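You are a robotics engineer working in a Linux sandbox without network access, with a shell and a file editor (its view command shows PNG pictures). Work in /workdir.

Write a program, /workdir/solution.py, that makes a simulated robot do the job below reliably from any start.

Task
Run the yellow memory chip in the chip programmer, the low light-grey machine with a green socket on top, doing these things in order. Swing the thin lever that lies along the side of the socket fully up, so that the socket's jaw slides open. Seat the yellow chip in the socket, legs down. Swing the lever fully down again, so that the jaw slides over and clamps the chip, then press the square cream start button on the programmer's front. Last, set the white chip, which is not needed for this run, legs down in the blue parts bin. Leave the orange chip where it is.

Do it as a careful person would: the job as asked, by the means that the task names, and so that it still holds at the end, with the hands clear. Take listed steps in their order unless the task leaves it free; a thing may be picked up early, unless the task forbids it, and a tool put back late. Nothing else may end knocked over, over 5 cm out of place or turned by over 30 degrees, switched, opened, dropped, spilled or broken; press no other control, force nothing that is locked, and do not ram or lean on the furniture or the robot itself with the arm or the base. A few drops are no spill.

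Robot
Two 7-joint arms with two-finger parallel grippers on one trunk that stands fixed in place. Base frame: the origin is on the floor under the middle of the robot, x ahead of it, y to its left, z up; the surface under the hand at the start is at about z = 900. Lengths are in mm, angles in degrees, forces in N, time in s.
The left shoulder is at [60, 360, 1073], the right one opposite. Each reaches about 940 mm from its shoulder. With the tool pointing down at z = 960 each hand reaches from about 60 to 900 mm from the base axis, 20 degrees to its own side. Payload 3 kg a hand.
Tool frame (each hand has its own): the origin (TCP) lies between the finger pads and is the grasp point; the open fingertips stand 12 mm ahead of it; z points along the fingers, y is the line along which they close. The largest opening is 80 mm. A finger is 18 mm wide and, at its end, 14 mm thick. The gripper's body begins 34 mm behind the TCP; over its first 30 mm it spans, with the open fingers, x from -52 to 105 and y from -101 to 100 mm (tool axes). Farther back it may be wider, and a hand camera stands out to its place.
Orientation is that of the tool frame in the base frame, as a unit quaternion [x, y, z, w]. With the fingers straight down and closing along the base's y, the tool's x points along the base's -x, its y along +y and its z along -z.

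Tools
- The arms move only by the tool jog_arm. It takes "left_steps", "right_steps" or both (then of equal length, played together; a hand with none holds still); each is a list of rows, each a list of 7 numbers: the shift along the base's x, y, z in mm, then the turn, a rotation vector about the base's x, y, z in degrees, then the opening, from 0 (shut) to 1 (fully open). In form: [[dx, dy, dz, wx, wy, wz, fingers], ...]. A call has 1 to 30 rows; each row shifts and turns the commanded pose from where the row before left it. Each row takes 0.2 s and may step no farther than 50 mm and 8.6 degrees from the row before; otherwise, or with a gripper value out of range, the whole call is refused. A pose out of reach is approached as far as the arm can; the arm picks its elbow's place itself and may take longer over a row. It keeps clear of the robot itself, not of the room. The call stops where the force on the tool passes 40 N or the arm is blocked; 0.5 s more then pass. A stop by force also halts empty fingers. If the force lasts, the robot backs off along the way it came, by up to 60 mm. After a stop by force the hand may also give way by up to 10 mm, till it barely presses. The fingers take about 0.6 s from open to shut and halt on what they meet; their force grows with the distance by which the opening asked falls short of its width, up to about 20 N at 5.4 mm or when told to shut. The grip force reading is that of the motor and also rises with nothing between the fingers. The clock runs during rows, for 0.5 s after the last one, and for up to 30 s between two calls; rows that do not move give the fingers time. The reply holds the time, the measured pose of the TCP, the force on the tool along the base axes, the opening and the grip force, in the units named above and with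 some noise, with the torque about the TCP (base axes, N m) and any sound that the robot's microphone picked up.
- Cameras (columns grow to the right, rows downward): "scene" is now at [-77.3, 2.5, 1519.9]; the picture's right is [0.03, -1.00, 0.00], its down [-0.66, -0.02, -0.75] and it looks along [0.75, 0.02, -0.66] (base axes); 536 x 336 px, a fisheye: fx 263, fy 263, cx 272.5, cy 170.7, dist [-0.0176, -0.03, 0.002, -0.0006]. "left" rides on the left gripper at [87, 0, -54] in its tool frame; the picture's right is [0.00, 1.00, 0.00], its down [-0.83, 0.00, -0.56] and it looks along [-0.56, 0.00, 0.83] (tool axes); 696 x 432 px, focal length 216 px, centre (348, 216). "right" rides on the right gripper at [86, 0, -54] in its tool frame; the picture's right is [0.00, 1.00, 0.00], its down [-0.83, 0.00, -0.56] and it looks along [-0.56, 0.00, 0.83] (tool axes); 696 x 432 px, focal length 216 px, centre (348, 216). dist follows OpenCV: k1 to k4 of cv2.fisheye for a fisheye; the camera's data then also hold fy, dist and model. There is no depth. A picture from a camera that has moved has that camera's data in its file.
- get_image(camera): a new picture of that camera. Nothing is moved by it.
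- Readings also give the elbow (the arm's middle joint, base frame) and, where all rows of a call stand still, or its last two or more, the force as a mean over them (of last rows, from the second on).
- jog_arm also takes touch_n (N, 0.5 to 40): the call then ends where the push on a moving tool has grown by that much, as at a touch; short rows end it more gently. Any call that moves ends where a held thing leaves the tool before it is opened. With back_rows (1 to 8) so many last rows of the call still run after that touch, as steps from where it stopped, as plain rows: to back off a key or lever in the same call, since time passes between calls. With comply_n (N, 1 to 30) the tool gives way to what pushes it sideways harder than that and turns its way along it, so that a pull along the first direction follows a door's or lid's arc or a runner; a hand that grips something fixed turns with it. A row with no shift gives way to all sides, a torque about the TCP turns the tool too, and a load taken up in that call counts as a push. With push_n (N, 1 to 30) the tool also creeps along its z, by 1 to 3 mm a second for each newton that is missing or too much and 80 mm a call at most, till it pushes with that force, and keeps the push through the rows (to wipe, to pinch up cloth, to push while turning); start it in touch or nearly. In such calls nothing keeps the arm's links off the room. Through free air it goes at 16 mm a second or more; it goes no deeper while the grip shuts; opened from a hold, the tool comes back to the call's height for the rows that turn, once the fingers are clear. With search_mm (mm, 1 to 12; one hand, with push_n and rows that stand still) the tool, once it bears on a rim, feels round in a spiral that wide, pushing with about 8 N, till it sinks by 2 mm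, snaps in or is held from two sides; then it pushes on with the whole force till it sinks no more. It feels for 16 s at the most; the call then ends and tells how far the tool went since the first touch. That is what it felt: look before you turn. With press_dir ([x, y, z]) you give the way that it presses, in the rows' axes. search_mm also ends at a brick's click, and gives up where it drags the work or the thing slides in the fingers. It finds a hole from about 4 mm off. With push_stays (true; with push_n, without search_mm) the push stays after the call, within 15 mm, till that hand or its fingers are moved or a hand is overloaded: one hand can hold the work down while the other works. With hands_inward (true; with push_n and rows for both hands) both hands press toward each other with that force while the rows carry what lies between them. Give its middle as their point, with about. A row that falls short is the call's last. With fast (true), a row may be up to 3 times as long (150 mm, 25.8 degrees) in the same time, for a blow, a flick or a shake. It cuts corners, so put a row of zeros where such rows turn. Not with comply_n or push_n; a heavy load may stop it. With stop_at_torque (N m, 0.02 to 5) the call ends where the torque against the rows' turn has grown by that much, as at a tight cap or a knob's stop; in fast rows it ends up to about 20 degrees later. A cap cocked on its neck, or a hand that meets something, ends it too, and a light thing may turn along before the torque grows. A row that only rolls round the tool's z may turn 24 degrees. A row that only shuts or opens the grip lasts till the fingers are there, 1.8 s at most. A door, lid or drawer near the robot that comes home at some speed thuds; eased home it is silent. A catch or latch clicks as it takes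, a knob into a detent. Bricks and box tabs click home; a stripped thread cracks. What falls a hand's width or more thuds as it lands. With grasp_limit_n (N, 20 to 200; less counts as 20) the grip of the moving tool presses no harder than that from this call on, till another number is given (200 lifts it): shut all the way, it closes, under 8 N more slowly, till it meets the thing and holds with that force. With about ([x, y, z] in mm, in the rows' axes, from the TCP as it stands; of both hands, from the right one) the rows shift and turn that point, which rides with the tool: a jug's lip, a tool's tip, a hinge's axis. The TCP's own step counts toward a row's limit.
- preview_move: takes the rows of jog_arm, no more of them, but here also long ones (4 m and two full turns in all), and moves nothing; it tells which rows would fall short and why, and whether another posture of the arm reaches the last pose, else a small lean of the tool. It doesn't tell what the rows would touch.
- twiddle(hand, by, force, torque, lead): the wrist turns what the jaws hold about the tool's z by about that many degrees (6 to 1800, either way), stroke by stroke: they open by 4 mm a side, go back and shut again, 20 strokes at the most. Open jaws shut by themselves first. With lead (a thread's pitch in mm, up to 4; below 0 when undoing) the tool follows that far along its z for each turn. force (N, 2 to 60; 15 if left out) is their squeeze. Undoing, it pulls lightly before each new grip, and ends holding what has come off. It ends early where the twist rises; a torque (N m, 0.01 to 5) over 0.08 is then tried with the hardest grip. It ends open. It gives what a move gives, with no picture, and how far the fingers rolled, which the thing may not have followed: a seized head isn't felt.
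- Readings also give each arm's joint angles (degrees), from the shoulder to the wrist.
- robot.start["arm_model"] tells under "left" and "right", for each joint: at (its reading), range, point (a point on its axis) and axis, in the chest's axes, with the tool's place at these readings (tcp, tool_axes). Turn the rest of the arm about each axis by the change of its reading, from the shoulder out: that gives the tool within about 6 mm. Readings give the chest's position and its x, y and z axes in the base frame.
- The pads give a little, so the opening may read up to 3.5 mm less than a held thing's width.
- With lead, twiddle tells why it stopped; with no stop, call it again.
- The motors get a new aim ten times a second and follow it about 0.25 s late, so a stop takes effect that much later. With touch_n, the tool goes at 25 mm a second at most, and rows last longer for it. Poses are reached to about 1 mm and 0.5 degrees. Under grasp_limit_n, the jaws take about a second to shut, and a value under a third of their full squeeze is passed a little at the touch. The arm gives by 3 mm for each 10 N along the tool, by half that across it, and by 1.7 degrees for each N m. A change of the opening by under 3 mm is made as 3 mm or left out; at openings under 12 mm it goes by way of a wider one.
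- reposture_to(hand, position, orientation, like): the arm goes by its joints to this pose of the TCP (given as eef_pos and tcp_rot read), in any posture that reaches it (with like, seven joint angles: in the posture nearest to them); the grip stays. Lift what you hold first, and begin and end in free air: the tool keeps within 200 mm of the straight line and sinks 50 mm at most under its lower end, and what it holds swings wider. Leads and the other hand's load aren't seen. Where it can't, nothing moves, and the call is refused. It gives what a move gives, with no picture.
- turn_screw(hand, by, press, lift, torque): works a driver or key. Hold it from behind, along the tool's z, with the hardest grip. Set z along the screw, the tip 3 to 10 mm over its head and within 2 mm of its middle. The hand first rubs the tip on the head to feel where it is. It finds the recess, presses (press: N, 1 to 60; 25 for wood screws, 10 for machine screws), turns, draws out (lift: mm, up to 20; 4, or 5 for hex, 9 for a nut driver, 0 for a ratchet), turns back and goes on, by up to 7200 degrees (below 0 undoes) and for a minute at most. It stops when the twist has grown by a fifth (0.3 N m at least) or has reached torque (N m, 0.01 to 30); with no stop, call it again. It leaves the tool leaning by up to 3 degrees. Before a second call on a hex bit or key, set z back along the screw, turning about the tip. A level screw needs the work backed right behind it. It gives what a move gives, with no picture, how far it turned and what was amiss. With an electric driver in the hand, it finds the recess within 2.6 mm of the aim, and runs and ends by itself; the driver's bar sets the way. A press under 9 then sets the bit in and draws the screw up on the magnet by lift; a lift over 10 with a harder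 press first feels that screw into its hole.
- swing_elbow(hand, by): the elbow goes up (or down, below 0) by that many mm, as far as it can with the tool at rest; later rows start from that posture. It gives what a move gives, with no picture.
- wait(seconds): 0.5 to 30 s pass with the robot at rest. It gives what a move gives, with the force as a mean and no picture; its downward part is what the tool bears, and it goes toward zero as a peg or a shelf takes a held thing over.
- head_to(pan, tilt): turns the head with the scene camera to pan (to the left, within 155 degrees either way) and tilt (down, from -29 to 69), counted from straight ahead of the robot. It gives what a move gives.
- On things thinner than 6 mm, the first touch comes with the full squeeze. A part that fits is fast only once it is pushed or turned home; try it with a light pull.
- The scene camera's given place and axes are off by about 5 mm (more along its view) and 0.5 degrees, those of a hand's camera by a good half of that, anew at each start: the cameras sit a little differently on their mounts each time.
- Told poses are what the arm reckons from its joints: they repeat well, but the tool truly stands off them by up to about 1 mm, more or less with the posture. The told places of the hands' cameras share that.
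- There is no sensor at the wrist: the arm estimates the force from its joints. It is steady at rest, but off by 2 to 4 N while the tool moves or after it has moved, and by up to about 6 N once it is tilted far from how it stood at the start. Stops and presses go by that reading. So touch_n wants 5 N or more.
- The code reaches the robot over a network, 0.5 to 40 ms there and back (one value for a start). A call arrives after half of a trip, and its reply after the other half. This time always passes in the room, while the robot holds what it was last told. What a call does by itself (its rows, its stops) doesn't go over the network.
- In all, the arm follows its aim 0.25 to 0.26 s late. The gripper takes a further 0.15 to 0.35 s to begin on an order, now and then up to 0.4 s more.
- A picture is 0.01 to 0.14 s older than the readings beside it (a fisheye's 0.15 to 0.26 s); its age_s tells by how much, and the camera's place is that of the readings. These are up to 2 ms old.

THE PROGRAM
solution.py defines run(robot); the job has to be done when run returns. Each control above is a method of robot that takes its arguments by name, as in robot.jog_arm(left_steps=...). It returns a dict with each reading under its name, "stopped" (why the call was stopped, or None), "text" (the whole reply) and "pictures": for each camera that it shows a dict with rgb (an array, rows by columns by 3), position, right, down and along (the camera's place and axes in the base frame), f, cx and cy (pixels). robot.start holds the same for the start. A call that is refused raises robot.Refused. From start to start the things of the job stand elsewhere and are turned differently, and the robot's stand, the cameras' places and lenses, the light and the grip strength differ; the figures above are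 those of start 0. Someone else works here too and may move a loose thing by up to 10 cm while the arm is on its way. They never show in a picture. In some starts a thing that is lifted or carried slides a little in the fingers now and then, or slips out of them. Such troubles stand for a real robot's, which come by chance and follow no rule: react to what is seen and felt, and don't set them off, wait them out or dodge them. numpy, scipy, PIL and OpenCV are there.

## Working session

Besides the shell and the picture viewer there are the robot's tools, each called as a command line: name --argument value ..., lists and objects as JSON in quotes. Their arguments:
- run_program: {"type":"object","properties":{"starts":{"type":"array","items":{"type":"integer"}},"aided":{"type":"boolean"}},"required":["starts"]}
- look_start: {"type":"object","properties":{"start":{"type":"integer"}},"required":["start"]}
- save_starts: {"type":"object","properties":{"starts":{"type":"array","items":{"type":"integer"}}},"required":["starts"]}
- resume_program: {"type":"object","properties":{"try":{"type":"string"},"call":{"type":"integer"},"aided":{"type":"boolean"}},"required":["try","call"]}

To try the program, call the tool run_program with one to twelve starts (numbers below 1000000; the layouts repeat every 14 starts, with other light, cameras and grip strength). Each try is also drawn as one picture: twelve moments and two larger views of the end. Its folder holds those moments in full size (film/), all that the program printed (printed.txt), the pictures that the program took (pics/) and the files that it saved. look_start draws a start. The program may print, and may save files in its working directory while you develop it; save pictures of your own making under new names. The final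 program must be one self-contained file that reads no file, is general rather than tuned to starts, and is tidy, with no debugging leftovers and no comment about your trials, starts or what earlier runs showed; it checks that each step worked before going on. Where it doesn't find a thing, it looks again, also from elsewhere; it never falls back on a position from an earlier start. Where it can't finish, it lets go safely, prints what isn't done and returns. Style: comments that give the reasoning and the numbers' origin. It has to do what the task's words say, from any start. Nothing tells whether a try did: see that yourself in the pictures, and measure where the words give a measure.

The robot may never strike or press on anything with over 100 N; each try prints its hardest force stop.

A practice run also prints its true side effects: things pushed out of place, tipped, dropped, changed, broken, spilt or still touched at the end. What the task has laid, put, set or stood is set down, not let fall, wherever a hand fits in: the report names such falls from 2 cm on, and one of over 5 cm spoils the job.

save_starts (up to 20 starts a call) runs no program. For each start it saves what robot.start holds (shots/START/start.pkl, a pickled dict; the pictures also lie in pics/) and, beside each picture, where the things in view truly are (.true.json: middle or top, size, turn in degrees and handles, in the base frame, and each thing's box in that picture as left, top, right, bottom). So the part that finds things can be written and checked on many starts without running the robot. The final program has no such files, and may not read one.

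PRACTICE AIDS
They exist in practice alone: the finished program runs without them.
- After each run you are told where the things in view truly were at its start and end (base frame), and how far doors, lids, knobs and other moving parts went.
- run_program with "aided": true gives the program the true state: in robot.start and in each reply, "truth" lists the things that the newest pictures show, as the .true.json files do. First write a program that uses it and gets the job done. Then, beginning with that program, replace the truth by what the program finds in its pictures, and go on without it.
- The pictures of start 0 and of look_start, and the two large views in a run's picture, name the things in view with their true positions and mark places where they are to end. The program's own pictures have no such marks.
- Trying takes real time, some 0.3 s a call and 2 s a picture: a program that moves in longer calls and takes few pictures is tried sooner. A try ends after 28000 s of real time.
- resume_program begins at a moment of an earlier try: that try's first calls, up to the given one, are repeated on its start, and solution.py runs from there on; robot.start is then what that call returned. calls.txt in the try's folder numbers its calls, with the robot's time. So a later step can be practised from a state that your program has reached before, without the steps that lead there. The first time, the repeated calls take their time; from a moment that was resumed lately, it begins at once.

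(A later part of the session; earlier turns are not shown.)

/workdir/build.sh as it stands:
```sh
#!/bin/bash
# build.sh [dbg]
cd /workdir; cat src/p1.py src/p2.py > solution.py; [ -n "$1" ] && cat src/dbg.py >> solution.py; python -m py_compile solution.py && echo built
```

```bash
cd /workdir && cat src/p1.py
```

```text
"""Runs the yellow memory chip in the chip programmer and puts the white one in the bin.

Every place comes from the hand camera: a template finds a thing roughly in a view
from above, and its edges are then fitted in a close picture. Units: mm, degrees, N.
"""
from collections import namedtuple
from itertools import product

import cv2
import numpy as np
from scipy.ndimage import map_coordinates
from scipy.optimize import least_squares
from scipy.spatial import ConvexHull
from scipy.spatial.transform import Rotation

TABLE = 900.0                   # the bench top, as the task gives it
UP = np.array([0.0, 0.0, 1.0])

# The sizes below are those of the parts themselves, measured in pictures of them.
# Chip frame: origin in the middle of its top, x toward the notch.
CHIP = np.array([37.0, 15.0, 9.3])
LABELS = ((-18.1, -4.4), (6.9, 17.1))   # two coloured labels; the short one is at the notch
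LABEL_HALF_WIDTH = 6.1
# Socket frame: origin in the middle of the pocket at the height of its rim, x to the
# back, y to the left. The pocket is 20 x 38.6, the chip lies along y.
RIM = TABLE + 69.0
SOCKET_HALF = (17.9, 27.3)
POCKET_HALF = (10.2, 19.3)
POCKET_DEPTH = 4.7
PIVOT = np.array([0.0, -41.3, 1.0])     # the lever's axis runs along y
KNOB_ARM, KNOB_RADIUS = 32.6, 5.2
LEVER_DOWN = 85.0                       # from upright toward the front
BUTTON = np.array([-77.0, -64.2, -36.0])  # middle of its face; it travels 3 mm
# Bin frame: origin in the middle of the rim, x along its length.
BIN_HALF = np.array([98.8, 74.1])
BIN_RIM, BIN_FLOOR = TABLE + 60.0, TABLE + 4.0


# ---------------------------------------------------------------- geometry

def turn(vector):
    """The rotation matrix of a rotation vector in degrees."""
    return Rotation.from_rotvec(np.array(vector, float), degrees=True).as_matrix()


def turn_vector(matrix):
    return Rotation.from_matrix(matrix).as_rotvec(degrees=True)


def wrap(angle):
    return (angle + 180.0) % 360.0 - 180.0


def bearing(vector):
    return np.degrees(np.arctan2(vector[1], vector[0]))


def box(xs, ys, zs):
    return np.array([[x, y, z] for x in xs for y in ys for z in zs], float)


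class Pose:
    """A place and three axes (the columns of R)."""

    def __init__(self, p, R=np.eye(3)):
        self.p, self.R = np.array(p, float), R

    def __matmul__(self, other):
        return Pose(self.at(other.p), self.R @ other.R)

    def at(self, points):
        return np.asarray(points, float) @ self.R.T + self.p

    def local(self, points):
        return (np.asarray(points, float) - self.p) @ self.R

    def inverse(self):
        return Pose(self.local(np.zeros(3)), self.R.T)

    def shifted(self, shift):
        return Pose(self.p + shift, self.R)

    def lifted_to(self, z):
        return Pose([self.p[0], self.p[1], z], self.R)

    @property
    def yaw(self):
        return bearing(self.R[:, 0])

    @property
    def tilt(self):
        return np.degrees(np.arccos(min(1.0, abs(self.R[2, 2]))))


def level(p, yaw):
    return Pose(p, turn(yaw * UP))


def fingers_down(p, heading=0.0, pitch=0.0, roll=0.0):
    """A tool pose whose camera looks toward heading; pitch swings the fingers that way."""
    lean = turn([0, -pitch, 0]) @ turn([roll, 0, 0])
    return Pose(p, turn(heading * UP) @ lean @ np.diag([-1.0, 1.0, -1.0]))


# ---------------------------------------------------------------- pictures

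# The camera's nominal mount in the tool frame: columns are right, down, along.
MOUNT = Pose([86.3, 0.0, -53.7], turn([0, -34.13, 0]) @ turn([0, 0, 90]))


class View:
    """A hand camera's picture with the camera's pose."""

    def __init__(self, picture, tool, opening, mount=MOUNT):
        self.rgb = picture["rgb"].astype(np.float32)
        self.f = picture["f"]
        self.centre = np.array([picture["cx"], picture["cy"]]) - 0.5   # to pixel middles
        self.tool, self.opening, self.camera = tool, opening, tool @ mount
        # The hand hides part of the picture: its body the last rows, and each finger
        # a pad with a slanted shank above it.
        self.clear = np.ones(self.rgb.shape[:2], np.uint8)
        self.clear[int(self.project(tool.at([22, 0, -33]))[1]):] = 0
        for side in (-1, 1):
            for ys, zs in (((-1, 15), (-8, 13)), ((7, 28), (-34, -7))):
                corners = box((-12, 12), side * (opening / 2 + np.array(ys)), zs)
                outline = self.project(tool.at(corners)).astype(np.int32)
                cv2.fillConvexPoly(self.clear, cv2.convexHull(outline), 0)

    def project(self, points):
        seen = self.camera.local(points)
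        return seen[..., :2] / np.maximum(seen[..., 2:], 1e-3) * self.f + self.centre

    def sample(self, image, points):
        """The image's values at a 2-D array of points; 0 outside the picture."""
        pixels = np.clip(self.project(points), -9, 9999).astype(np.float32)
        return cv2.remap(image, pixels[..., 0], pixels[..., 1], cv2.INTER_LINEAR)

    def on_plane(self, pixels, z):
        rays = np.column_stack([(pixels - self.centre) / self.f, np.ones(len(pixels))])
        rays = rays @ self.camera.R.T
        return self.camera.p + rays * (z - self.camera.p[2]) / np.minimum(rays[:, 2:], -0.05)

    def plane(self, z, step):
        """A grid over the part of a level plane that the picture shows in some detail."""
        rows, columns = self.clear.shape
        corners = self.on_plane(box((0, columns), (0, rows), [0])[:, :2], z)[:, :2]
        limit = min(3 * (self.camera.p[2] - z) + 40, 700)   # beyond, it is seen too flatly
        low = np.maximum(corners.min(0) - 40, self.camera.p[:2] - limit)
        high = np.minimum(corners.max(0) + 40, self.camera.p[:2] + limit)
        xs, ys = np.meshgrid(np.arange(low[0], high[0], step), np.arange(low[1], high[1], step))
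        return np.stack([xs, ys, np.full_like(xs, z)], -1)

    def colour(self, pose, xs, ys):
        """The median colour over a grid of points in a pose's plane."""
        return np.median(self.sample(self.rgb, pose.at(box(xs, ys, [0]))[None])[0], axis=0)

    @property
    def brightness(self):
        return self.rgb.mean(2)


Sighting = namedtuple("Sighting", "score pose")


def match_shape(view, image, z, shape, radius, step, least):
    """Level poses at height z where the image correlates with shape(x, y), the best first."""
    grid = view.plane(z, step)
    flat, clear = view.sample(image, grid), view.sample(view.clear, grid)
    half = int(radius / step)
    xs, ys = np.meshgrid(*[np.arange(-half, half + 1) * step] * 2)
    # The shapes look alike when turned half round. A round window serves every yaw.
    yaws = np.arange(0, 180, 10)
    disc = (np.hypot(xs, ys) <= half * step).astype(np.float32)
    mean, square = (cv2.filter2D(a, -1, disc / disc.sum()) for a in (flat, flat * flat))
    spread = np.sqrt(np.maximum(square - mean ** 2, 0) + 9)   # 3 grey levels of grain
    scores = []
    for yaw in yaws:
        c, s = np.cos(np.radians(yaw)), np.sin(np.radians(yaw))
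        template = shape(c * xs + s * ys, c * ys - s * xs).astype(np.float32)
        template = cv2.GaussianBlur(template, (0, 0), 0.8)
        template = (template - template[disc > 0].mean()) * disc
        template /= np.linalg.norm(template) * np.sqrt(disc.sum())
        scores.append(cv2.filter2D(flat, -1, template) / spread)
    best, which = np.max(scores, 0) * clear, np.argmax(scores, 0)
    peaks = (best > least) & (best == cv2.dilate(best, np.ones((half, half))))
    return [Sighting(best[i, j], level(grid[i, j], yaws[which[i, j]]))
            for i, j in sorted(zip(*np.nonzero(peaks)), key=lambda ij: -best[ij])]


def edge_points(lines):
    """Points every 1.2 mm along lines (from, to, direction of the brighter side)."""
    rows, owners = [], []
    for number, (start, end, brighter) in enumerate(lines):
        length = np.linalg.norm(np.subtract(end, start))
        along = np.subtract(end, start) / length
        for point in np.linspace(start, end, int(length / 1.2) + 2):
            rows.append([point, along, brighter])
            owners.append(number)
    return *np.array(rows, float).transpose(1, 0, 2), np.array(owners)


def fit_edges(view, image, pose, lines, doubt, reach):
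    """Moves a pose until its edge lines lie on the image's edges.

    doubt: how far each of its three shifts and three turns may be off; reach: how many
    pixels that may be. Returns the pose and, for each line, the share of it that is seen.
    """
    points, along, brighter, owners = edge_points(lines)
    image = cv2.GaussianBlur(image, (0, 0), 0.5)

    def moved(x):
        return pose @ Pose(x[:3] * doubt[:3], turn(x[3:6] * doubt[3:]))

    def rise(pixels, normals):
        ahead, behind = (map_coordinates(image, (pixels + d * normals).T[::-1], order=3,
                                         mode="nearest").T for d in (0.5, -0.5))
        return ahead - behind

    # Splines are slow to set up, so only the part of the picture around the thing is kept.
    pixels = view.project(pose.at(points))
    corner = np.clip(pixels.min(0) - reach - 12, 0, np.array(image.shape[::-1]) - 4).astype(int)
    far = np.maximum(pixels.max(0) + reach + 12, corner + 4).astype(int)
    image = image[corner[1]:far[1], corner[0]:far[0]]

    x = np.zeros(7)   # the last number is the blur's swelling of bright areas, in 0.15 px
    for count, width in enumerate((3.0, 2.0, 1.25, 1.25)):
        now = moved(x)
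        pixels, ahead, aside = (view.project(now.at(points + 0.5 * d))
                                for d in (0, along, brighter))
        normals = (ahead - pixels)[:, ::-1] * [-1, 1]
        normals /= np.linalg.norm(normals, axis=1, keepdims=True) + 1e-9
        normals *= np.sign(((aside - pixels) * normals).sum(1, keepdims=True))
        shown = view.sample(np.ones_like(view.clear), now.at(points)[None])[0] > 0
        if count == 0:
            # One shift for all points first, so that none latches on to a neighbouring edge.
            shifts = box(*[np.arange(-reach, reach + 1)] * 2, [0])[:, None, :2]
            gain = np.clip(rise(pixels + shifts - corner, normals), -25, 25).sum(1)
            pixels = pixels + shifts[gain.argmax()]
        offsets = np.arange(-width - 0.25, width + 0.3, 0.25)
        profile = rise(pixels + offsets[:, None, None] * normals - corner, normals)
        top = profile[1:-1].argmax(0) + 1
        low, peak, high = (profile[top + k, np.arange(len(top))] for k in (-1, 0, 1))
        found = shown & (peak >= np.maximum(low, high)) & (peak > 5)
        offset = offsets[top] + 0.125 * (low - high) / np.minimum(low - 2 * peak + high, -1e-6)
        targets = pixels + offset[:, None] * normals

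        def misses(x):
            gap = ((view.project(moved(x).at(points)) - targets) * normals).sum(1)
            return gap[found] - 0.15 * x[6]

        # Neighbouring points err alike, so each counts as good to 0.5 px only. The log
        # lets stray points go.
        def cost(x):
            miss, scale = misses(x), 0.35 * width
            return np.r_[np.sign(miss) * scale * np.sqrt(np.log1p((miss / scale) ** 2)) / 0.5, x]

        x = least_squares(cost, x).x
    seen = np.bincount(owners[found], np.abs(misses(x)) < 0.6, len(lines))
    return moved(x), seen / np.bincount(owners)


def true_mount(view):
    """The camera's real place on the hand, from where it sees the open fingers; or None."""
    lines = []
    for side in (-1, 1):
        # Where the dark pad meets the bright shank, on the pad's front and on its top.
        y, out = side * view.opening / 2, [0, side, 0]
        lines += [([10.5, y + side * 8.08, -4.5], [10.5, y + side * 7.91, 7], out),
                  ([8, y + side * 6.95, -6.7], [-8, y + side * 6.95, -6.7], out)]
    lines = [(MOUNT.local(a), MOUNT.local(b), np.dot(out, MOUNT.R)) for a, b, out in lines]
    # The mount is off by about 3 mm and 0.3 degrees. An error along the view changes the
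    # fingers' spacing in the picture, so the fit begins at several depths.
    fits = [fit_edges(view, view.brightness, view.tool @ MOUNT @ Pose([0, 0, depth]), lines,
                      [2.5, 2.5, 5.0, 0.25, 0.25, 0.25], reach=22) for depth in range(-20, 21, 2)]
    seen, shares = max(fits, key=lambda fit: fit[1].mean())
    return MOUNT @ seen.inverse() @ view.tool @ MOUNT if shares.min() > 0.5 else None


# ---------------------------------------------------------------- finding things

def label_image(view, colour):
    """An image in which labels of this colour are bright."""
    if colour == "yellow":
        return view.rgb[..., :2].mean(2) - view.rgb[..., 2]
    return view.rgb.min(2)


def has_colour(view, chip, colour):
    """Whether both labels have the colour. Yellow's hue is near 48 degrees, orange's near 20."""
    for x in (-11.5, 11.5):
        rgb = view.colour(chip, x + np.arange(-3, 4), np.arange(-4, 5))
        hue, saturation, _ = cv2.cvtColor(rgb[None, None], cv2.COLOR_RGB2HSV)[0, 0]
        if not (34 < hue < 70 and saturation > 0.4 if colour == "yellow" else saturation < 0.25):
            return False
    return True


def spot_chips(view, colour, floor):
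    """Rough poses of whatever looks like an upright chip of this colour."""
    image = label_image(view, colour)
    # Only what stands out from its surroundings counts; 41 px is wider than a label.
    around = cv2.medianBlur(np.clip(image, 0, 255).astype(np.uint8), 41)
    image = np.maximum(image - around, 0)

    def labels(x, y):
        return (abs(abs(x) - 11.6) < 6) & (abs(y) < LABEL_HALF_WIDTH)

    def two_patches(chip):
        """Lettering and bright strips lack two like patches with a dark gap between."""
        rows = chip.at(box(np.arange(-15, 16), np.arange(-5, 6), [0])).reshape(31, 11, 3)
        along = view.sample(image, rows).mean(1)
        dimmer, brighter = sorted((along[:8].mean(), along[-8:].mean()))
        return dimmer > max(20, 0.55 * brighter) and along[10:21].min() < 0.55 * dimmer

    return [seen for seen in match_shape(view, image, floor + CHIP[2], labels, 31, 1.25, 0.72)
            if two_patches(seen.pose) and has_colour(view, seen.pose, colour)]


def fit_chip(view, colour, chip, doubt, reach):
    h, lines = LABEL_HALF_WIDTH, []
    for a, b in LABELS:
        lines += [([a, -5, 0], [a, 5, 0], [1, 0, 0]), ([b, -5, 0], [b, 5, 0], [-1, 0, 0]),
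                  ([a + 1.5, h, 0], [b - 1.5, h, 0], [0, -1, 0]),
                  ([a + 1.5, -h, 0], [b - 1.5, -h, 0], [0, 1, 0])]
    return fit_edges(view, label_image(view, colour), chip, lines, doubt, reach)


def measure_chip(view, colour, floor, askew=False):
    """The exact pose of the upright chip in a close view, or None."""
    doubt = [5, 5, 3, 5, 5, 10] if askew else [5, 5, 0.3, 0, 0, 10]
    for _, rough in spot_chips(view, colour, floor)[:3]:
        # The labels' unequal lengths fit only with the notch at the right end.
        fits = [fit_chip(view, colour, rough @ level(np.zeros(3), half_turn), doubt, 3)
                for half_turn in (0, 180)]
        chip, shares = max(fits, key=lambda fit: fit[1].mean())
        if shares.mean() > 0.7:
            return chip
    return None


def spot_sockets(view):
    """Rough poses of green blocks on a bright lid, with their front toward the robot."""
    def block(x, y):
        return (abs(x) < SOCKET_HALF[0] + 1) & (abs(y) < SOCKET_HALF[1] + 4)

    green, sockets = np.clip(view.rgb[..., 1] - view.rgb[..., 0], 0, 40), []
    for score, socket in match_shape(view, green, RIM - 1, block, 48, 2.0, 0.6):
        r, g, b = view.colour(socket, np.arange(-14, 15, 2), np.arange(-22, 23, 2))
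        lid = view.colour(socket, (-36, -30, 30, 36), np.arange(-30, 31, 5))
        if r < 0.75 * g and b < 1.05 * g and lid.min() > max(1.15 * g, 0.72 * lid.max()):
            away = socket.R[:2, 0] @ socket.p[:2] > 0
            # The green patch includes the lever's bearing, 9 mm wide, on the right.
            socket = socket @ level(UP, 0 if away else 180) @ Pose([0, 4.5, 0])
            sockets.append(Sighting(score, socket))
    return sockets


def lid_colour(view, socket):
    return view.colour(socket.shifted(-5 * UP), (-40, -30), np.arange(-20, 21, 5))


def fit_socket(view, socket, reach):
    """Fits the socket's outline against the lid. None if a wall is not where it should be."""
    (a, b), foot = SOCKET_HALF, -4.25
    # A far wall ends against the lid at its top, a near wall at its foot. Walls that are
    # seen almost edge-on are left out.
    eye, walls = socket.local(view.camera.p), []
    for side in (-1, 1):
        if not -4 < side * eye[0] - a < 25:
            z = foot * (side * eye[0] > a)
            walls.append(([side * a, 2 - b, z], [side * a, b - 2, z], [side, 0, 0]))
    z = foot * (eye[1] > b)
    walls.append(([2 - a, b, z], [a - 2, b, z], [0, 1, 0]))
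    # On the right the lever's bearing leaves only the corners free.
    z = foot * (eye[1] < -b)
    corners = [([x, -b, z], [x + 2.5, -b, z], [0, -1, 0]) for x in (1.5 - a, a - 4)]
    # In the darkest colour channel, socket and chip have under 0.4 of the lid's brightness.
    # Cut off there, the picture keeps no edges inside the socket that could pass for a wall.
    image = np.maximum(view.rgb.min(2), 0.4 * lid_colour(view, socket).min())
    socket, shares = fit_edges(view, image, socket, walls + corners, [5, 5, 0.4, 0, 0, 8], reach)
    return socket if shares[:len(walls)].min() > 0.55 else None


def measure_socket(view, last_seen=None):
    """The exact pose of the socket in a close view, or None."""
    socket = last_seen and fit_socket(view, last_seen, 3)
    for _, rough in [] if socket else spot_sockets(view)[:2]:
        socket = socket or fit_socket(view, rough, 12)
    return socket and fit_socket(view, socket, 1)


def knob_place(angle):
    """The lever's knob in the socket frame, angle degrees from upright."""
    return PIVOT + turn([0, -angle, 0]) @ (KNOB_ARM * UP)


def lever_angle(view, socket):
    """Where on its arc the black knob is, seen from the front; None if it is not seen."""
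    # The knob has a sixth of the lid's brightness; the socket's shaded walls have more
    # than twice that, and are green.
    shade = view.rgb.max(2) + 2 * np.abs(view.rgb[..., 1] - view.rgb[..., 0])
    dark = (shade < 0.5 * lid_colour(view, socket).max()).astype(np.uint8) * view.clear
    dark = cv2.morphologyEx(dark, cv2.MORPH_OPEN, np.ones((5, 5)))   # without the thin rod
    _, _, stats, middles = cv2.connectedComponentsWithStats(dark)
    angles = np.arange(-12, 98, 0.25)
    arc = socket.at([knob_place(angle) for angle in angles])
    for area, middle in zip(stats[:, cv2.CC_STAT_AREA], middles):
        gaps = np.linalg.norm(view.project(arc) - middle, axis=1)
        scale = view.f / view.camera.local(arc[gaps.argmin()])[2]   # pixels to a mm
        # The knob is 10.5 mm thick and 12 mm long: it shows about 130 square mm.
        if gaps.min() < 3 * scale and 70 < area / scale ** 2 < 230:
            return angles[gaps.argmin()]
    return None


def find_bin(view):
    """The bin's pose, from the outline of a deep blue patch; None if none has its shape."""
    r, g, b = np.moveaxis(cv2.GaussianBlur(view.rgb, (0, 0), 0.8), 2, 0)
    # The bin is a purer blue than the bench or the machine beside the programmer.
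    blue = ((b > 1.5 * g) & (b > 1.6 * r) & (b > g + 10)).astype(np.uint8)
    blue = cv2.morphologyEx(blue, cv2.MORPH_OPEN, np.ones((3, 3)))
    inner = cv2.erode(view.clear, np.ones((7, 7)), borderValue=0)
    corners = box(*np.outer(BIN_HALF, (-1, 1)), (0, TABLE - BIN_RIM))
    best, best_share = None, 0.0
    for outline in cv2.findContours(blue, cv2.RETR_EXTERNAL, cv2.CHAIN_APPROX_NONE)[0]:
        hull = cv2.convexHull(outline)
        # The bin's outline is convex: dents, and the picture's own borders, are not its edges.
        pixels = np.array([(x, y) for x, y in outline[::2, 0].tolist() if inner[y, x]
                           and cv2.pointPolygonTest(hull, (x, y), True) < 2.5], float)
        if len(pixels) < 40:
            continue
        middle = view.on_plane(hull[:, 0].astype(float), BIN_RIM)
        middle = (middle.min(0) + middle.max(0)) / 2

        def drawn(x):
            return ConvexHull(view.project(level([x[0], x[1], BIN_RIM], x[2]).at(corners)))

        def misses(x):
            sides = drawn(x).equations
            return (pixels @ sides[:, :2].T + sides[:, 2]).max(1) + 0.5

        if np.linalg.norm(middle - view.camera.p) > 800:
            continue
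        for yaw in (0, 45, 90, 135):
            x = least_squares(misses, [*middle[:2], yaw], loss="soft_l1", max_nfev=40).x
            # The share of the drawn outline (its "area" in 2-D) that the patch's edge follows.
            close = np.abs(misses(x)) < 2
            share = 2.2 * close.sum() / drawn(x).area
            if close.mean() > 0.7 and share > max(best_share, 0.5):
                best, best_share = level([x[0], x[1], BIN_RIM], x[2]), share
    return best
```

```bash
cd /workdir && cat src/p2.py
```

```text
# ---------------------------------------------------------------- the arms

class Trouble(Exception):
    """A step cannot be finished."""


class Dropped(Exception):
    """The chip has slipped out of the fingers."""


class Arm:
    """One arm, moved by whole poses. It keeps track of the pose that it was told."""

    def __init__(self, robot, side):
        self.robot, self.side, self.reply = robot, side, robot.start
        self.outward = 1 if side == "left" else -1
        self.shoulder = np.array([60.0, 360.0 * self.outward, 0.0])
        self.aim, self.opening = self.pose, min(self.width, 80.0)
        self.mount = None
        self.held = None   # the pose of the chip in the fingers, in the tool frame

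    @property
    def pose(self):
        return Pose(self.reply[self.side + "_eef_pos"],
                    Rotation.from_quat(self.reply[self.side + "_tcp_rot"]).as_matrix())

    @property
    def width(self):
        return self.reply[self.side + "_grip_width"]

    def facing(self, point):
        """The heading from the shoulder to a point; the wrist is at ease with it."""
        return bearing(point - self.shoulder)

    def wrist_angle(self, pose):
        """The last joint's angle at a pose, on the turn that its range (-209 to 119) holds."""
        heading = bearing(pose.R[:, 1]) - 90
        return wrap(self.outward * (heading - self.facing(pose.p)) + 45) - 45

    def rows(self, targets, step):
        rows, start = [], self.aim
        for end in targets:
            # The turn about the vertical goes the way that the wrist's range allows.
            spin = (self.facing(end.p) - self.facing(start.p)
                    + self.outward * (self.wrist_angle(end) - self.wrist_angle(start)))
            lean = turn_vector(end.R @ start.R.T @ turn(-spin * UP))
            count = int(max(np.linalg.norm(end.p - start.p) / step,
                            (abs(spin) + np.linalg.norm(lean)) / 8.0)) + 1
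            axes = [turn(lean * t) @ turn(spin * t * UP) for t in np.linspace(0, 1, count + 1)]
            rows += [[*((end.p - start.p) / count).tolist(), *turn_vector(b @ a.T).tolist(),
                      self.opening / 80.0] for a, b in zip(axes, axes[1:])]
            start = end
        return rows

    def move(self, *targets, step=45.0, **options):
        """Moves through the targets. False if it was stopped or fell short."""
        rows = self.rows(targets, step)
        for first in range(0, len(rows), 30):
            self.reply = self.robot.jog_arm(**{self.side + "_steps": rows[first:first + 30]},
                                            **options)
            arrived = not self.reply["stopped"] and "out of reach" not in self.reply["text"]
            # After a stop the robot's own commanded pose is where the tool stands.
            self.aim = targets[-1] if arrived and first + 30 >= len(rows) else self.pose
            self.check_load()
            if not arrived:
                return False
        return True

    def check_load(self):
        # Even on its narrowest side a chip keeps the fingers 6 mm apart.
        if self.held and (self.width < 5 or "left the tool" in (self.reply["stopped"] or "")):
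            self.held = None
            raise Dropped

    def go(self, *targets, step=45.0):
        """A move through free air, which has to arrive."""
        if not self.move(*targets, step=step):
            # A second try begins from the pose that the robot fell back to.
            self.raise_elbow()
            if not self.move(targets[-1], step=step):
                raise Trouble("the arm did not reach its pose")

    def raise_elbow(self):
        """Near the trunk the elbow swings aside; left there, it costs reach later on."""
        arm_plane = level(self.shoulder, self.facing(self.pose.p))
        if abs(arm_plane.local(self.reply[self.side + "_elbow"])[1]) > 60:
            self.reply = self.robot.swing_elbow(hand=self.side, by=200)
            self.check_load()

    def feel(self, *targets, force=5.0, step=1.0):
        """A slow move that ends at a touch. True if it touched."""
        return not self.move(*targets, step=step, touch_n=force)

    def led(self, target):
        """The aim that brings the tool to a near target: friction leaves it up to 2.5 mm behind."""
        return target.shifted(self.aim.p - self.pose.p)

    def strain(self, pose):
        """0 where the arm has room to spare at a pose, 1 or more where it has none."""
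        # The folded elbow stops the wrist, 210 mm behind the tool, 258 mm from the shoulder.
        wrist = np.linalg.norm((pose.at([0, 0, -210]) - self.shoulder)[:2])
        return max(0, (300 - wrist) / 42, (abs(self.wrist_angle(pose) + 45) - 115) / 30)

    def can_reach(self, pose):
        """Whether the arm gets down to a pose, and 15 mm farther out."""
        farther = pose.shifted(15 * turn(self.facing(pose.p) * UP)[:, 0])
        rows = self.rows([pose.shifted(80 * UP), pose, farther], 150.0)
        # The preview takes 30 rows, but long ones, so short ones are joined.
        joined = []
        for part in np.array_split(np.array(rows), min(len(rows), 30)):
            axes = np.eye(3)
            for row in part:
                axes = turn(row[3:6]) @ axes
            joined.append([*part[:, :3].sum(0).tolist(), *turn_vector(axes).tolist(), rows[0][6]])
        try:
            preview = self.robot.preview_move(**{self.side + "_steps": joined})
        except self.robot.Refused:
            return False
        return "fall short" not in preview["text"]

    def grip(self, opening):
        self.opening, self.held = opening, None
        self.move(self.aim)

    def rise_to(self, z):
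        if self.aim.p[2] < z - 1:
            self.go(self.aim.lifted_to(z))

    def view(self, picture):
        if self.mount is None and self.width > 75:
            self.mount = true_mount(View(picture, self.pose, self.width))
        return View(picture, self.pose, self.width, self.mount or MOUNT)

    def look(self):
        # The arm settles for a moment after a move, and the picture lags the readings.
        self.reply = self.robot.wait(seconds=0.5)
        self.check_load()
        return self.view(self.robot.get_image(camera=self.side)["pictures"][self.side])


# ---------------------------------------------------------------- the job

# Heights of the tool. The fingertips are 12 mm lower, the hand's body 34 mm higher.
HIGH = TABLE + 230.0      # the fingertips pass over every machine
CARRY = TABLE + 110.0     # a held chip passes over the bin, the hand's body over the machines
LID = RIM - 5.0
# Obstacles as boxes: the programmer's case in the socket frame, the walls in the bin's.
CASE, CASE_HALF = Pose([12, 0, -37]), np.array([89, 90, 32])
BIN_WALLS = [(Pose([*(side * (BIN_HALF - 1) * axis), -30]), [*np.where(axis, 1, BIN_HALF), 30])
             for axis in np.eye(2) for side in (-1, 1)]
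FINGERTIP = 12.0
# How far the fingers reach down a chip's sides. A deep bite keeps a chip that slides a
# little: it ends 1.5 mm over the floor, or for the socket, whose rim stops the fingers,
# where the legs still get halfway into the pocket.
FULL_BITE, SOCKET_BITE = 7.8, 5.7
SPARE_OPENING = 12.0

# Pitch, roll and twist of the hand on a chip. A pitch brings a far or near chip into reach,
# a roll lifts one end of the hand's body over an obstacle, and a twist turns it away from
# one. Beyond these pitches the camera or the body meets the bench.
LEANS = box((-40, -32, -24, -16, -8, -4, 0, 4, 8, 16, 24), (-8, -5, -3, 0, 3, 5, 8),
            range(-24, 25, 6))
UPRIGHT = [(0, 0, 0)]


def span_of(chip, tool):
    """The chip's extent along the line on which the fingers close."""
    return np.abs(chip.R[:, :2].T @ tool.R[:, 1]) @ CHIP[:2]


def grasp_of(chip, heading, bite, pitch=0, roll=0):
    """The tool's pose on a chip; at heading 0 or 180 it closes across the chip's width."""
    tool = chip @ fingers_down(np.zeros(3), heading, pitch, roll)
    # It is the lowest corner of the open fingers, 18 by 15 mm each, that goes bite deep.
    outside = (span_of(chip, tool) + SPARE_OPENING) / 2 + 15
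    corners = chip.local(tool.at(box((-9, 9), (-outside, outside), [0])))
    return tool.shifted(-(bite + corners[:, 2].min()) * chip.R[:, 2]) @ Pose([0, 0, -FINGERTIP])


def hand_points(opening):
    """Points on the hand's underside, in the tool frame."""
    gap = opening / 2
    return np.vstack([box((-12, 12), np.linspace(-101, 101, 41), [-34]),     # body
                      box((-14, 14), (-101, 101), (-44, -54, -64)),
                      box((-52, -41, -30), (-18, 0, 18), [-44]),             # block behind it
                      box((75, 85, 95, 105), (-18, 0, 18), [-47]),           # camera
                      box((-9, 9), (-gap - 14, gap + 14), (6, -7)),          # fingers
                      box((-10, 10), (-gap - 21, gap + 21), [-20])])


def gap_to_box(points, pose, half):
    """The distance of the nearest point from a box; below 0 inside it."""
    over = np.abs(pose.local(points)) - half
    return (np.linalg.norm(np.maximum(over, 0), axis=1) + np.minimum(over.max(1), 0)).min()


def is_bare(view, point, chip):
    """Whether the bench within 45 mm of a point looks like that around the chip."""
    bench = view.colour(chip.lifted_to(TABLE), (-35, -30, 30, 35), np.arange(-30, 31, 5))
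    points = point + box(*[np.arange(-45, 46, 3)] * 2, [0])
    points = points[np.linalg.norm((points - chip.p)[:, :2], axis=1) > 32][None]
    ratio = view.sample(view.rgb, points)[0] / bench
    # Shadows darken all colours alike.
    alike = (np.ptp(ratio, axis=1) < 0.2) & (abs(ratio.mean(1) - 1) < 0.35)
    return np.mean(alike & (view.sample(view.clear, points)[0] > 0)) > 0.98


class Job:
    def __init__(self, robot):
        self.left, self.arm = Arm(robot, "left"), Arm(robot, "right")
        self.overviews = [arm.view(robot.start["pictures"][arm.side])
                          for arm in (self.left, self.arm)]
        self.socket = self.bin = None
        self.bench = None    # a picture and a chip's pose in it, which show what bare bench is
        self.blocked = []    # grasps that the arm did not get down to
        self.picked_at = None
        self.to_do = []

    # ------------------------------------------------------------ getting about

    def travel(self, target):
        """Takes the hand to a pose: over the machines, unless it is close by."""
        arm = self.arm

        def high(pose):
            """The pose lifted, and drawn in to the 700 mm that the arm reaches up there."""
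            out = (pose.p - arm.shoulder) * [1, 1, 0]
            inward = out * min(0, 700 / np.linalg.norm(out) - 1)
            return pose.shifted(inward).lifted_to(max(HIGH, pose.p[2]))

        if np.linalg.norm((target.p - arm.aim.p)[:2]) < 130:
            z = max(arm.aim.p[2], target.p[2])
            stops = [arm.aim.lifted_to(min(z, CARRY + 30))] if arm.aim.p[2] < min(z, CARRY) else []
            stops += [target.lifted_to(CARRY + 30)] if target.p[2] < CARRY < z else []
        else:
            stops = [high(arm.aim), high(target)]
        for stop in stops:
            if min(np.linalg.norm(stop.p - other.p) for other in (arm.aim, target)) > 2:
                arm.go(stop)
                arm.raise_elbow()
        arm.go(target)

    def look_from(self, point, z, heading=None):
        """A picture of a point from the nearest pose over it that the arm reaches, or None."""
        arm = self.arm
        facing = arm.facing(point)
        radius = np.linalg.norm((point - arm.shoulder)[:2])
        if not 150 < radius < 900:
            return None
        # The camera sees 400 mm ahead of the tool from these heights, but only 110 behind.
        radius = np.clip(radius, 300, 700 if z >= HIGH else 760)
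        self.travel(fingers_down(arm.shoulder + radius * turn(facing * UP)[:, 0],
                                 facing if heading is None else heading).lifted_to(z))
        view = arm.look()
        self.bin = find_bin(view) or self.bin
        return view

    def overview(self, point):
        view = self.look_from(point, HIGH)
        if view:
            self.overviews.append(view)
        return view

    def candidates(self, spot, hint):
        """Places to look at: the hint, what earlier pictures show, then a sweep of the bench."""
        if hint is not None:
            yield hint
        seen = [sighting for view in self.overviews[-6:] for sighting in spot(view)]
        for sighting in sorted(seen, key=lambda sighting: -sighting.score)[:4]:
            yield sighting.pose.p
        for radius, heading in ((300, 0), (300, 50), (560, 35), (560, 0), (560, -35), (300, -50)):
            yield self.arm.shoulder + radius * turn(heading * UP)[:, 0]

    def find(self, spot, measure, hint=None):
        """Spots a thing from over the machines and measures it; None if it is nowhere."""
        visited = []
        for point in self.candidates(spot, hint):
            if any(np.linalg.norm((point - other)[:2]) < 40 for other in visited):
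                continue
            visited.append(point)
            # The hand only comes down to what a fresh picture from above confirms.
            view = self.overview(point)
            for sighting in spot(view)[:2] if view else []:
                if np.linalg.norm((sighting.pose.p - view.tool.p)[:2]) > 220:
                    view = self.overview(sighting.pose.p)
                    near = [other for other in (spot(view) if view else [])
                            if np.linalg.norm(other.pose.p - sighting.pose.p) < 120]
                    if not near:
                        continue
                    sighting = near[0]
                exact = measure(sighting.pose)
                if exact is not None:
                    return exact
        return None

    # ------------------------------------------------------------ the programmer

    def find_socket(self):
        def measure(rough):
            view = self.look_from(rough.p, RIM + 85, rough.yaw)
            return view and measure_socket(view)

        self.socket = self.find(spot_sockets, measure, self.socket and self.socket.p)
        if self.socket is None:
            raise Trouble("the socket was not found")

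    def look_at_socket(self, pose):
        """Measures the socket anew from a pose in its frame: the programmer stands loose."""
        for higher in (0, 10, 20):
            wanted = self.socket @ pose.shifted(higher * UP)
            self.travel(wanted)
            view = self.arm.look()
            socket = measure_socket(view, self.socket)
            if socket is None:
                self.find_socket()
                continue
            self.socket = socket
            if np.linalg.norm(((socket @ pose).p - wanted.p)[:2]) < 12:
                return view
        raise Trouble("the socket could not be measured")

    def read_lever(self):
        self.arm.opening = 80.0
        for aside in (-20, -40):
< truncated lines 327-423 >
...int)[:2]) < BIN_HALF - 5)

    def clearance(self, tool, opening):
        """The hand's distance at this pose from the bin's walls and the programmer."""
        points = tool.at(hand_points(opening))
        gaps = [gap_to_box(points, self.socket @ CASE, CASE_HALF)]
        for wall, half in BIN_WALLS if self.bin else []:
            gaps.append(gap_to_box(points, self.bin @ wall, half))
        return min(gaps)

    def measure_chip(self, view, colour, rough):
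        if rough.p[2] > LID:
            return measure_chip(view, colour, LID, askew=True)
        return measure_chip(view, colour, BIN_FLOOR if self.in_bin(rough.p) else TABLE)

    def find_chip(self, colour, hint):
        def spot(view):
            seen = spot_chips(view, colour, TABLE)
            if np.linalg.norm(view.tool.p - self.socket.p) < 400:
                seen += [sighting for sighting in spot_chips(view, colour, LID)
                         if gap_to_box([sighting.pose.p], self.socket @ CASE, CASE_HALF) < 12]
            return sorted(seen, key=lambda sighting: -sighting.score)

        def measure(rough):
            view = self.look_from(rough.p, rough.p[2] + 130)
            return view and self.measure_chip(view, colour, rough)

        self.arm.opening = 80.0
        chip = self.find(spot, measure, hint)
        if chip is None:
            raise Trouble(f"the {colour} chip was not found")
        if chip.p[2] < BIN_RIM and not self.in_bin(chip.p):
            self.bench = self.overviews[-1], chip
        return chip

    def grasp_for(self, chip, headings, bite, leans=LEANS):
        """The plainest free and reachable tool pose on the chip at one of the headings, or None."""
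        arm, options = self.arm, []
        for (pitch, roll, twist), heading in product(leans, headings):
            # Only a grip across the width turns the chip square to the fingers.
            if twist and heading % 180:
                continue
            tool = grasp_of(chip, heading + twist, bite, pitch, roll)
            span, strain = span_of(chip, tool), arm.strain(tool)
            # The higher pad of a leaning hand comes less far down the chip's side.
            pads = chip.local(tool.at(box((-5, 5), (-span / 2, span / 2), [FINGERTIP])))
            depth = -pads[:, 2].reshape(2, 2).min(0).max()
            tried = any(np.linalg.norm(tool.p - other.p) < 15
                        and np.linalg.norm(turn_vector(tool.R @ other.R.T)) < 6
                        for other in self.blocked)
            if depth > 2.5 and strain < 1 and not tried:
                room = min(self.clearance(tool, span + SPARE_OPENING), 8)
                if room > 2:
                    cost = 0.3 * abs(pitch) + abs(twist) - 5 * depth - 4 * room + 40 * strain
                    options.append((cost, tool))
        options.sort(key=lambda option: option[0])
        return next((tool for _, tool in options[:80] if arm.can_reach(tool)), None)

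    def take(self, colour, chip, grasp):
        """Grips the chip and lifts it. False if that failed."""
        arm = self.arm
        arm.opening = 80.0
        above = max(grasp.p[2] + 50, BIN_RIM + 20)
        self.travel(grasp.lifted_to(above))
        # A last look, in case someone has moved it or the bin.
        view = arm.look()
        self.bin = find_bin(view) or self.bin
        now = self.measure_chip(view, colour, chip)
        if now is None or np.linalg.norm(now.p - chip.p) > 5 or abs(wrap(now.yaw - chip.yaw)) > 6:
            return False
        grasp = now @ chip.inverse() @ grasp
        arm.opening = span_of(now, grasp) + SPARE_OPENING
        arm.go(grasp.lifted_to(above))
        if not arm.feel(grasp.shifted(8 * UP), step=5.0, force=8.0):
            arm.feel(arm.led(grasp), step=2.0, force=8.0)
        if arm.pose.p[2] < grasp.p[2] + 3:
            opening = arm.opening
            arm.grip(0.0)
            # The fingers turn the chip square to them and draw it to their middle.
            now = now @ level(np.zeros(3), (bearing(now.R.T @ grasp.R[:, 1]) + 45) % 90 - 45)
            # The pads give, so the opening may read up to 3.5 mm under the width.
            if -5 < arm.width - span_of(now, grasp) < 4:
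                held, self.picked_at = arm.pose.inverse() @ now, grasp
                arm.held = held.shifted([0, -held.p[1], 0])
                arm.go(arm.aim.lifted_to(max(CARRY, above + 10)), step=20.0)
                arm.raise_elbow()
                return True
            arm.grip(opening)
        else:
            self.blocked.append(grasp)
        arm.rise_to(max(CARRY, above))
        return False

    def set_down(self, tool):
        """Lowers the hand to a pose, by touch, and lets go. False if it met something."""
        arm = self.arm
        arm.go(tool.lifted_to(max(arm.aim.p[2], CARRY)), step=30.0)
        if not arm.feel(tool.shifted(9 * UP), step=5.0, force=8.0):
            arm.feel(tool.shifted(-3 * UP))
        # A chip that has slid in the fingers touches down that much sooner, and on the
        # bin's rim the hand's body stops the chip only 9 mm over the floor.
        if arm.pose.p[2] < tool.p[2] + 11:
            arm.grip(arm.width + SPARE_OPENING)
        arm.rise_to(CARRY)
        return arm.held is None

    def free_places(self, held):
        """Tool poses that set a chip held so on bare bench, where it can be gripped upright."""
        arm, (view, chip) = self.arm, self.bench
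        shifts = sorted(box(*[np.arange(-280, 281, 20)] * 2, [0]), key=np.linalg.norm)
        for point in chip.lifted_to(TABLE).p + shifts:
            if (320 < np.linalg.norm((point - arm.shoulder)[:2]) < 700
                    and not self.in_bin(point) and is_bare(view, point, chip)):
                for spin in sorted(range(-150, 181, 30), key=abs):
                    place = level(point + CHIP[2] * UP, chip.yaw + spin)
                    tools = place @ held.inverse(), grasp_of(place, 180, SOCKET_BITE)
                    if all(self.clearance(tool, 50) > 20 and arm.strain(tool) == 0
                           for tool in tools) and all(map(arm.can_reach, tools)):
                        yield tools[0]
                        break

    def put_aside(self):
        """Sets the held chip down on bare bench."""
        tried = []
        for place in self.free_places(self.arm.held) if self.bench else []:
            if all(np.linalg.norm(place.p - other) > 70 for other in tried):
                tried.append(place.p)
                if self.set_down(place):
                    return
                if len(tried) == 3:
                    break
        raise Trouble("there is no free place to set the chip down")

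    # ------------------------------------------------------------ the yellow chip

    def measure_held(self, view):
        """Where the yellow chip sits in the fingers now, as it may have slid; or None."""
        fits = [fit_chip(view, "yellow", view.tool @ self.arm.held.shifted([slid, 0, 0]),
                         [6, 0.5, 1.0, 2, 8, 1.5], 6) for slid in (0, -4, 4, -8, 8)]
        chip, shares = max(fits, key=lambda fit: fit[1].mean())
        return view.tool.inverse() @ chip if shares.mean() > 0.7 else None

    def insert(self):
        """Puts the held chip into the pocket and lets go. False if it is still in the hand."""
        arm = self.arm

        def tool_at(gap, height, tilt):
            """The chip's left end this far from the left wall and over the rim, and dipped."""
            # The lid says NOTCH RIGHT.
            end = Pose([0, POCKET_HALF[1] - gap, height], turn([-tilt, 0, 0]) @ turn(-90 * UP))
            return self.socket @ end @ Pose([CHIP[0] / 2, 0, CHIP[2]]) @ arm.held.inverse()

        # From here the camera sees under the chip to 16 mm beyond the socket's far wall.
        over = self.socket.inverse() @ tool_at(-14, 48, 0)
        # The hand turns while it is still in front of the machines.
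        if np.linalg.norm((arm.aim.p - self.socket.p)[:2]) > 130:
            arm.go((self.socket @ over.shifted([-220, 0, 0])).lifted_to(CARRY), step=30.0)
            arm.raise_elbow()
            arm.go(self.socket @ over, step=30.0)
        held = self.measure_held(self.look_at_socket(over))
        if held is None:
            return False
        arm.held = held
        # The pocket is only 1.6 mm longer than the chip. So one end dips in well short of
        # its wall and slides up to it, and then the other end comes down.
        arm.go(tool_at(3, 7, 8))
        if not any(arm.feel(arm.led(tool_at(3, height, 8))) for height in (1.5, -2.5)):
            arm.move(arm.led(tool_at(-0.2, -2.5, 8)), step=1.0)
            arm.move(*[arm.led(tool_at(0.2, -2.5, tilt)) for tilt in (6, 4, 2, 0)], step=1.0)
            arm.feel(arm.aim.shifted(-POCKET_DEPTH * UP))
            legs = (arm.pose @ held).at(-CHIP[2] * UP)
            if self.socket.local(legs)[2] < -1:
                arm.grip(CHIP[1] + 10)
        arm.rise_to(RIM + 68)
        return arm.held is None

    def is_seated(self):
        """Whether the yellow chip stands on the pocket's floor, with its notch to the right."""
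        self.arm.opening = 80.0
        view = self.look_at_socket(fingers_down([0, 0, 68], 90))
        seated = self.socket @ level([0, 0, CHIP[2] - POCKET_DEPTH], -90)
        chip, shares = fit_chip(view, "yellow", seated, [2, 2, 1.5, 3, 6, 3], 6)
        # Legs that rest on the rim lift a corner by the pocket's whole depth.
        corners = seated.local(chip.at(box((-18, 18), (-7, 7), [0])))
        return shares.mean() > 0.7 and corners[:, 2].max() < 0.6 * POCKET_DEPTH

    def seat_yellow(self):
        arm, hint = self.arm, None
        for _ in range(10):
            chip = self.find_chip("yellow", hint)
            if np.linalg.norm(chip.p - self.socket.p) < 10 and self.is_seated():
                return
            try:
                # With the notch toward the camera, the camera ends up over the lever and
                # not beside the tall machine on the other side.
                grasp = self.grasp_for(chip, [180], SOCKET_BITE, UPRIGHT)
                if grasp:
                    if self.take("yellow", chip, grasp) and (self.insert() or self.insert()):
                        if self.is_seated():
                            return
                else:
                    # Any other grip serves to move it to where that one is possible.
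                    grasp = self.grasp_for(chip, (0, 90, 180, 270), FULL_BITE)
                    if grasp is None:
                        raise Trouble("the yellow chip lies where the hand cannot grip it")
                    self.take("yellow", chip, grasp)
                if arm.held:
                    self.put_aside()
            except Dropped:
                print("The yellow chip slipped out of the fingers.")
            hint = arm.pose.p
        raise Trouble("the yellow chip did not go into the socket")

    # ------------------------------------------------------------ the white chip

    def find_bin(self):
        def spot(view):
            return [Sighting(1.0, pose) for pose in [find_bin(view)] if pose]

        self.bin = self.find(spot, lambda pose: pose, self.bin and self.bin.p)
        if self.bin is None:
            raise Trouble("the bin was not found")

    def place_in_bin(self):
        """The tool's pose with the held chip on the bin's floor."""
        arm = self.arm
        # The hand's body is longer than the bin. It fits in only upright, in the middle and
        # along a diagonal; a chip that it holds aslant touches with an edge and settles flat.
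        corners = arm.held.at(box(*np.outer(CHIP[:2] / 2, (-1, 1)), [-CHIP[2]]))
        middle = self.bin.lifted_to(BIN_FLOOR + corners[:, 2].max())
        tools = [middle @ fingers_down(np.zeros(3), heading) for heading in (56, -56, 124, -124)]
        return min(tools, key=lambda tool: 1000 * arm.strain(tool)
                   + abs(arm.wrist_angle(tool) - arm.wrist_angle(arm.aim)))

    def lower_into_bin(self):
        arm = self.arm
        for _ in range(4):
            arm.go(self.place_in_bin().lifted_to(CARRY + 30), step=30.0)
            # The hand comes down only after it has seen that the bin is still under it.
            seen = find_bin(arm.look())
            if seen is None:
                self.find_bin()
                continue
            moved, self.bin = np.linalg.norm(seen.p - self.bin.p), seen
            if moved < 25 and self.set_down(self.place_in_bin()):
                return
        raise Trouble("the hand did not get down into the bin")

    def bin_white(self):
        arm, hint, set_down = self.arm, None, False
        self.find_bin()
        for _ in range(8):
            chip = self.find_chip("white", hint)
            if set_down and self.in_bin(chip.p):
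                return
            grasp, set_down = self.grasp_for(chip, (0, 90, 180, 270), FULL_BITE), False
            if grasp is None and self.in_bin(chip.p):
                print("The white chip stays where it fell in the bin: the hand does not fit there.")
                return
            if grasp is None:
                raise Trouble("the white chip lies where the hand cannot grip it")
            try:
                if self.take("white", chip, grasp):
                    self.lower_into_bin()
                    set_down = True
            except Dropped:
                print("The white chip slipped out of the fingers.")
            hint = arm.pose.p
        raise Trouble("the white chip did not get into the bin")

    # ------------------------------------------------------------ the whole

    def get_ready(self):
        # The left hand is not needed, and may stand over the right one's work.
        self.left.go(fingers_down(self.left.shoulder + [480, -20, HIGH + 70]))
        for view in self.overviews:
            self.bin = find_bin(view) or self.bin
        self.find_socket()

    def run(self):
        steps = [("swing the lever up", lambda: self.set_lever(up=True)),
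                 ("seat the yellow chip", self.seat_yellow),
                 ("swing the lever down", lambda: self.set_lever(up=False)),
                 ("press the start button", self.press_button),
                 ("set the white chip in the bin", self.bin_white)]
        self.to_do = [name for name, _ in steps]
        self.get_ready()
        for name, step in steps:
            step()
            self.to_do.remove(name)

    def clear_hands(self):
        if self.arm.held:
            self.arm.rise_to(CARRY)
            if not self.set_down(self.picked_at):
                self.put_aside()
        self.arm.move(self.arm.aim.lifted_to(max(HIGH, self.arm.aim.p[2])))


def run(robot):
    job = Job(robot)
    for part in (job.run, job.clear_hands):
        try:
            part()
        except (Trouble, Dropped, robot.Refused) as trouble:
            print("Trouble:", trouble)
    if job.to_do:
        print("Not done:", "; ".join(job.to_do))
```

```bash
cd /workdir && sed -n 322,428p src/p2.py; ./build.sh; awk 'length>100' solution.py; wc solution.py; cp solution.py final_b.py
```

```text
        raise Trouble("the socket could not be measured")

    def read_lever(self):
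        self.arm.opening = 80.0
        for aside in (-20, -40):
            view = self.look_at_socket(fingers_down([-5, aside, 68]))
            angle = lever_angle(view, self.socket)
            if angle is not None:
                return angle
        raise Trouble("the lever was not seen")

    def swing_lever(self, start, end):
        """Takes the knob between the fingertips and leads it along its arc."""
        arm = self.arm

        def at_knob(angle):
            # The tool stands 6.5 mm over the knob, so that the fingertips miss the lid.
            return self.socket @ fingers_down(knob_place(angle) + 6.5 * UP)

        arm.opening = 26.0
        arm.go(at_knob(start).lifted_to(RIM + 68))
        arm.go(at_knob(start).shifted(14 * UP))
        if not arm.feel(at_knob(start), step=3.0, force=8.0):
            arm.grip(0.0)
            if arm.width > KNOB_RADIUS:
                angles = np.linspace(start, end, int(abs(end - start) / 5) + 2)[1:]
                arm.move(*map(at_knob, angles))
            arm.grip(26.0)
        arm.rise_to(RIM + 68)

    def push_lever_up(self, angle, force):
        """The knob rolls in the grip and lags; shut fingers push it the last degrees."""
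        arm = self.arm

        def before_knob(angle, gap):
            return self.socket @ fingers_down(knob_place(angle) + [-14.2 - gap, 0, 10])

        arm.opening = 0.0
        arm.go(before_knob(angle, 5).lifted_to(RIM + 68))
        arm.go(before_knob(angle, 5))
        arm.feel(before_knob(0, -1.5), force=force)
        arm.go(before_knob(0, 6))
        arm.rise_to(RIM + 68)

    def push_lever_down(self, angle, force):
        """Shut fingers press the knob the last degrees, where a grip would meet the lid."""
        arm = self.arm

        def over_knob(angle, gap):
            height = FINGERTIP + KNOB_RADIUS + gap
            return self.socket @ fingers_down(knob_place(angle) + height * UP)

        arm.opening = 0.0
        arm.go(over_knob(angle, 5).lifted_to(RIM + 68))
        arm.go(over_knob(angle, 5))
        arm.feel(over_knob(LEVER_DOWN, -2.5), force=force)
        arm.rise_to(RIM + 68)

    def set_lever(self, up):
        goal = 0.0 if up else LEVER_DOWN
        angle, force = self.read_lever(), 6.0
        for _ in range(5):
            if abs(angle - goal) > 18:
                self.swing_lever(angle, 0.0 if up else LEVER_DOWN - 5)
                angle = self.read_lever()
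            if abs(angle - goal) <= 18:
                (self.push_lever_up if up else self.push_lever_down)(angle, force)
                angle, force = self.read_lever(), force + 4
                # The knob's picture tells its angle to about 2 degrees.
                if abs(angle - goal) < 4:
                    return
        raise Trouble("the lever did not go fully " + ("up" if up else "down"))

    def press_button(self):
        arm = self.arm

        def pressing(depth):
            # Pitched 25 degrees, the shut fingers lead with an edge and the hand's body
            # stays over the lid.
            edge = self.socket @ fingers_down(BUTTON + [depth, 0, 0], pitch=25)
            return edge @ Pose([9, 0, -FINGERTIP])

        arm.opening = 0.0
        arm.go(pressing(-25).lifted_to(RIM + 68))
        arm.go(pressing(-25))
        arm.go(pressing(-5))
        clicked = False
        # The aim lies beyond the button's 3 mm of travel by what the arm lags and gives.
        for depth, force in ((6.0, 12.0), (8.0, 18.0), (10.0, 25.0)):
            arm.feel(pressing(depth), force=force)
            clicked = "click" in arm.reply["text"]
            if clicked:
                break
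        arm.go(pressing(-25))
        arm.rise_to(RIM + 68)
        if not clicked:
            raise Trouble("the start button did not click")

    # ------------------------------------------------------------ handling chips

    def in_bin(self, point):
        return self.bin is not None and np.all(np.abs(self.bin.local(point)[:2]) < BIN_HALF - 5)

    def clearance(self, tool, opening):
        """The hand's distance at this pose from the bin's walls and the programmer."""
        points = tool.at(hand_points(opening))
        gaps = [gap_to_box(points, self.socket @ CASE, CASE_HALF)]
built
 1181  6785 54884 solution.py
```

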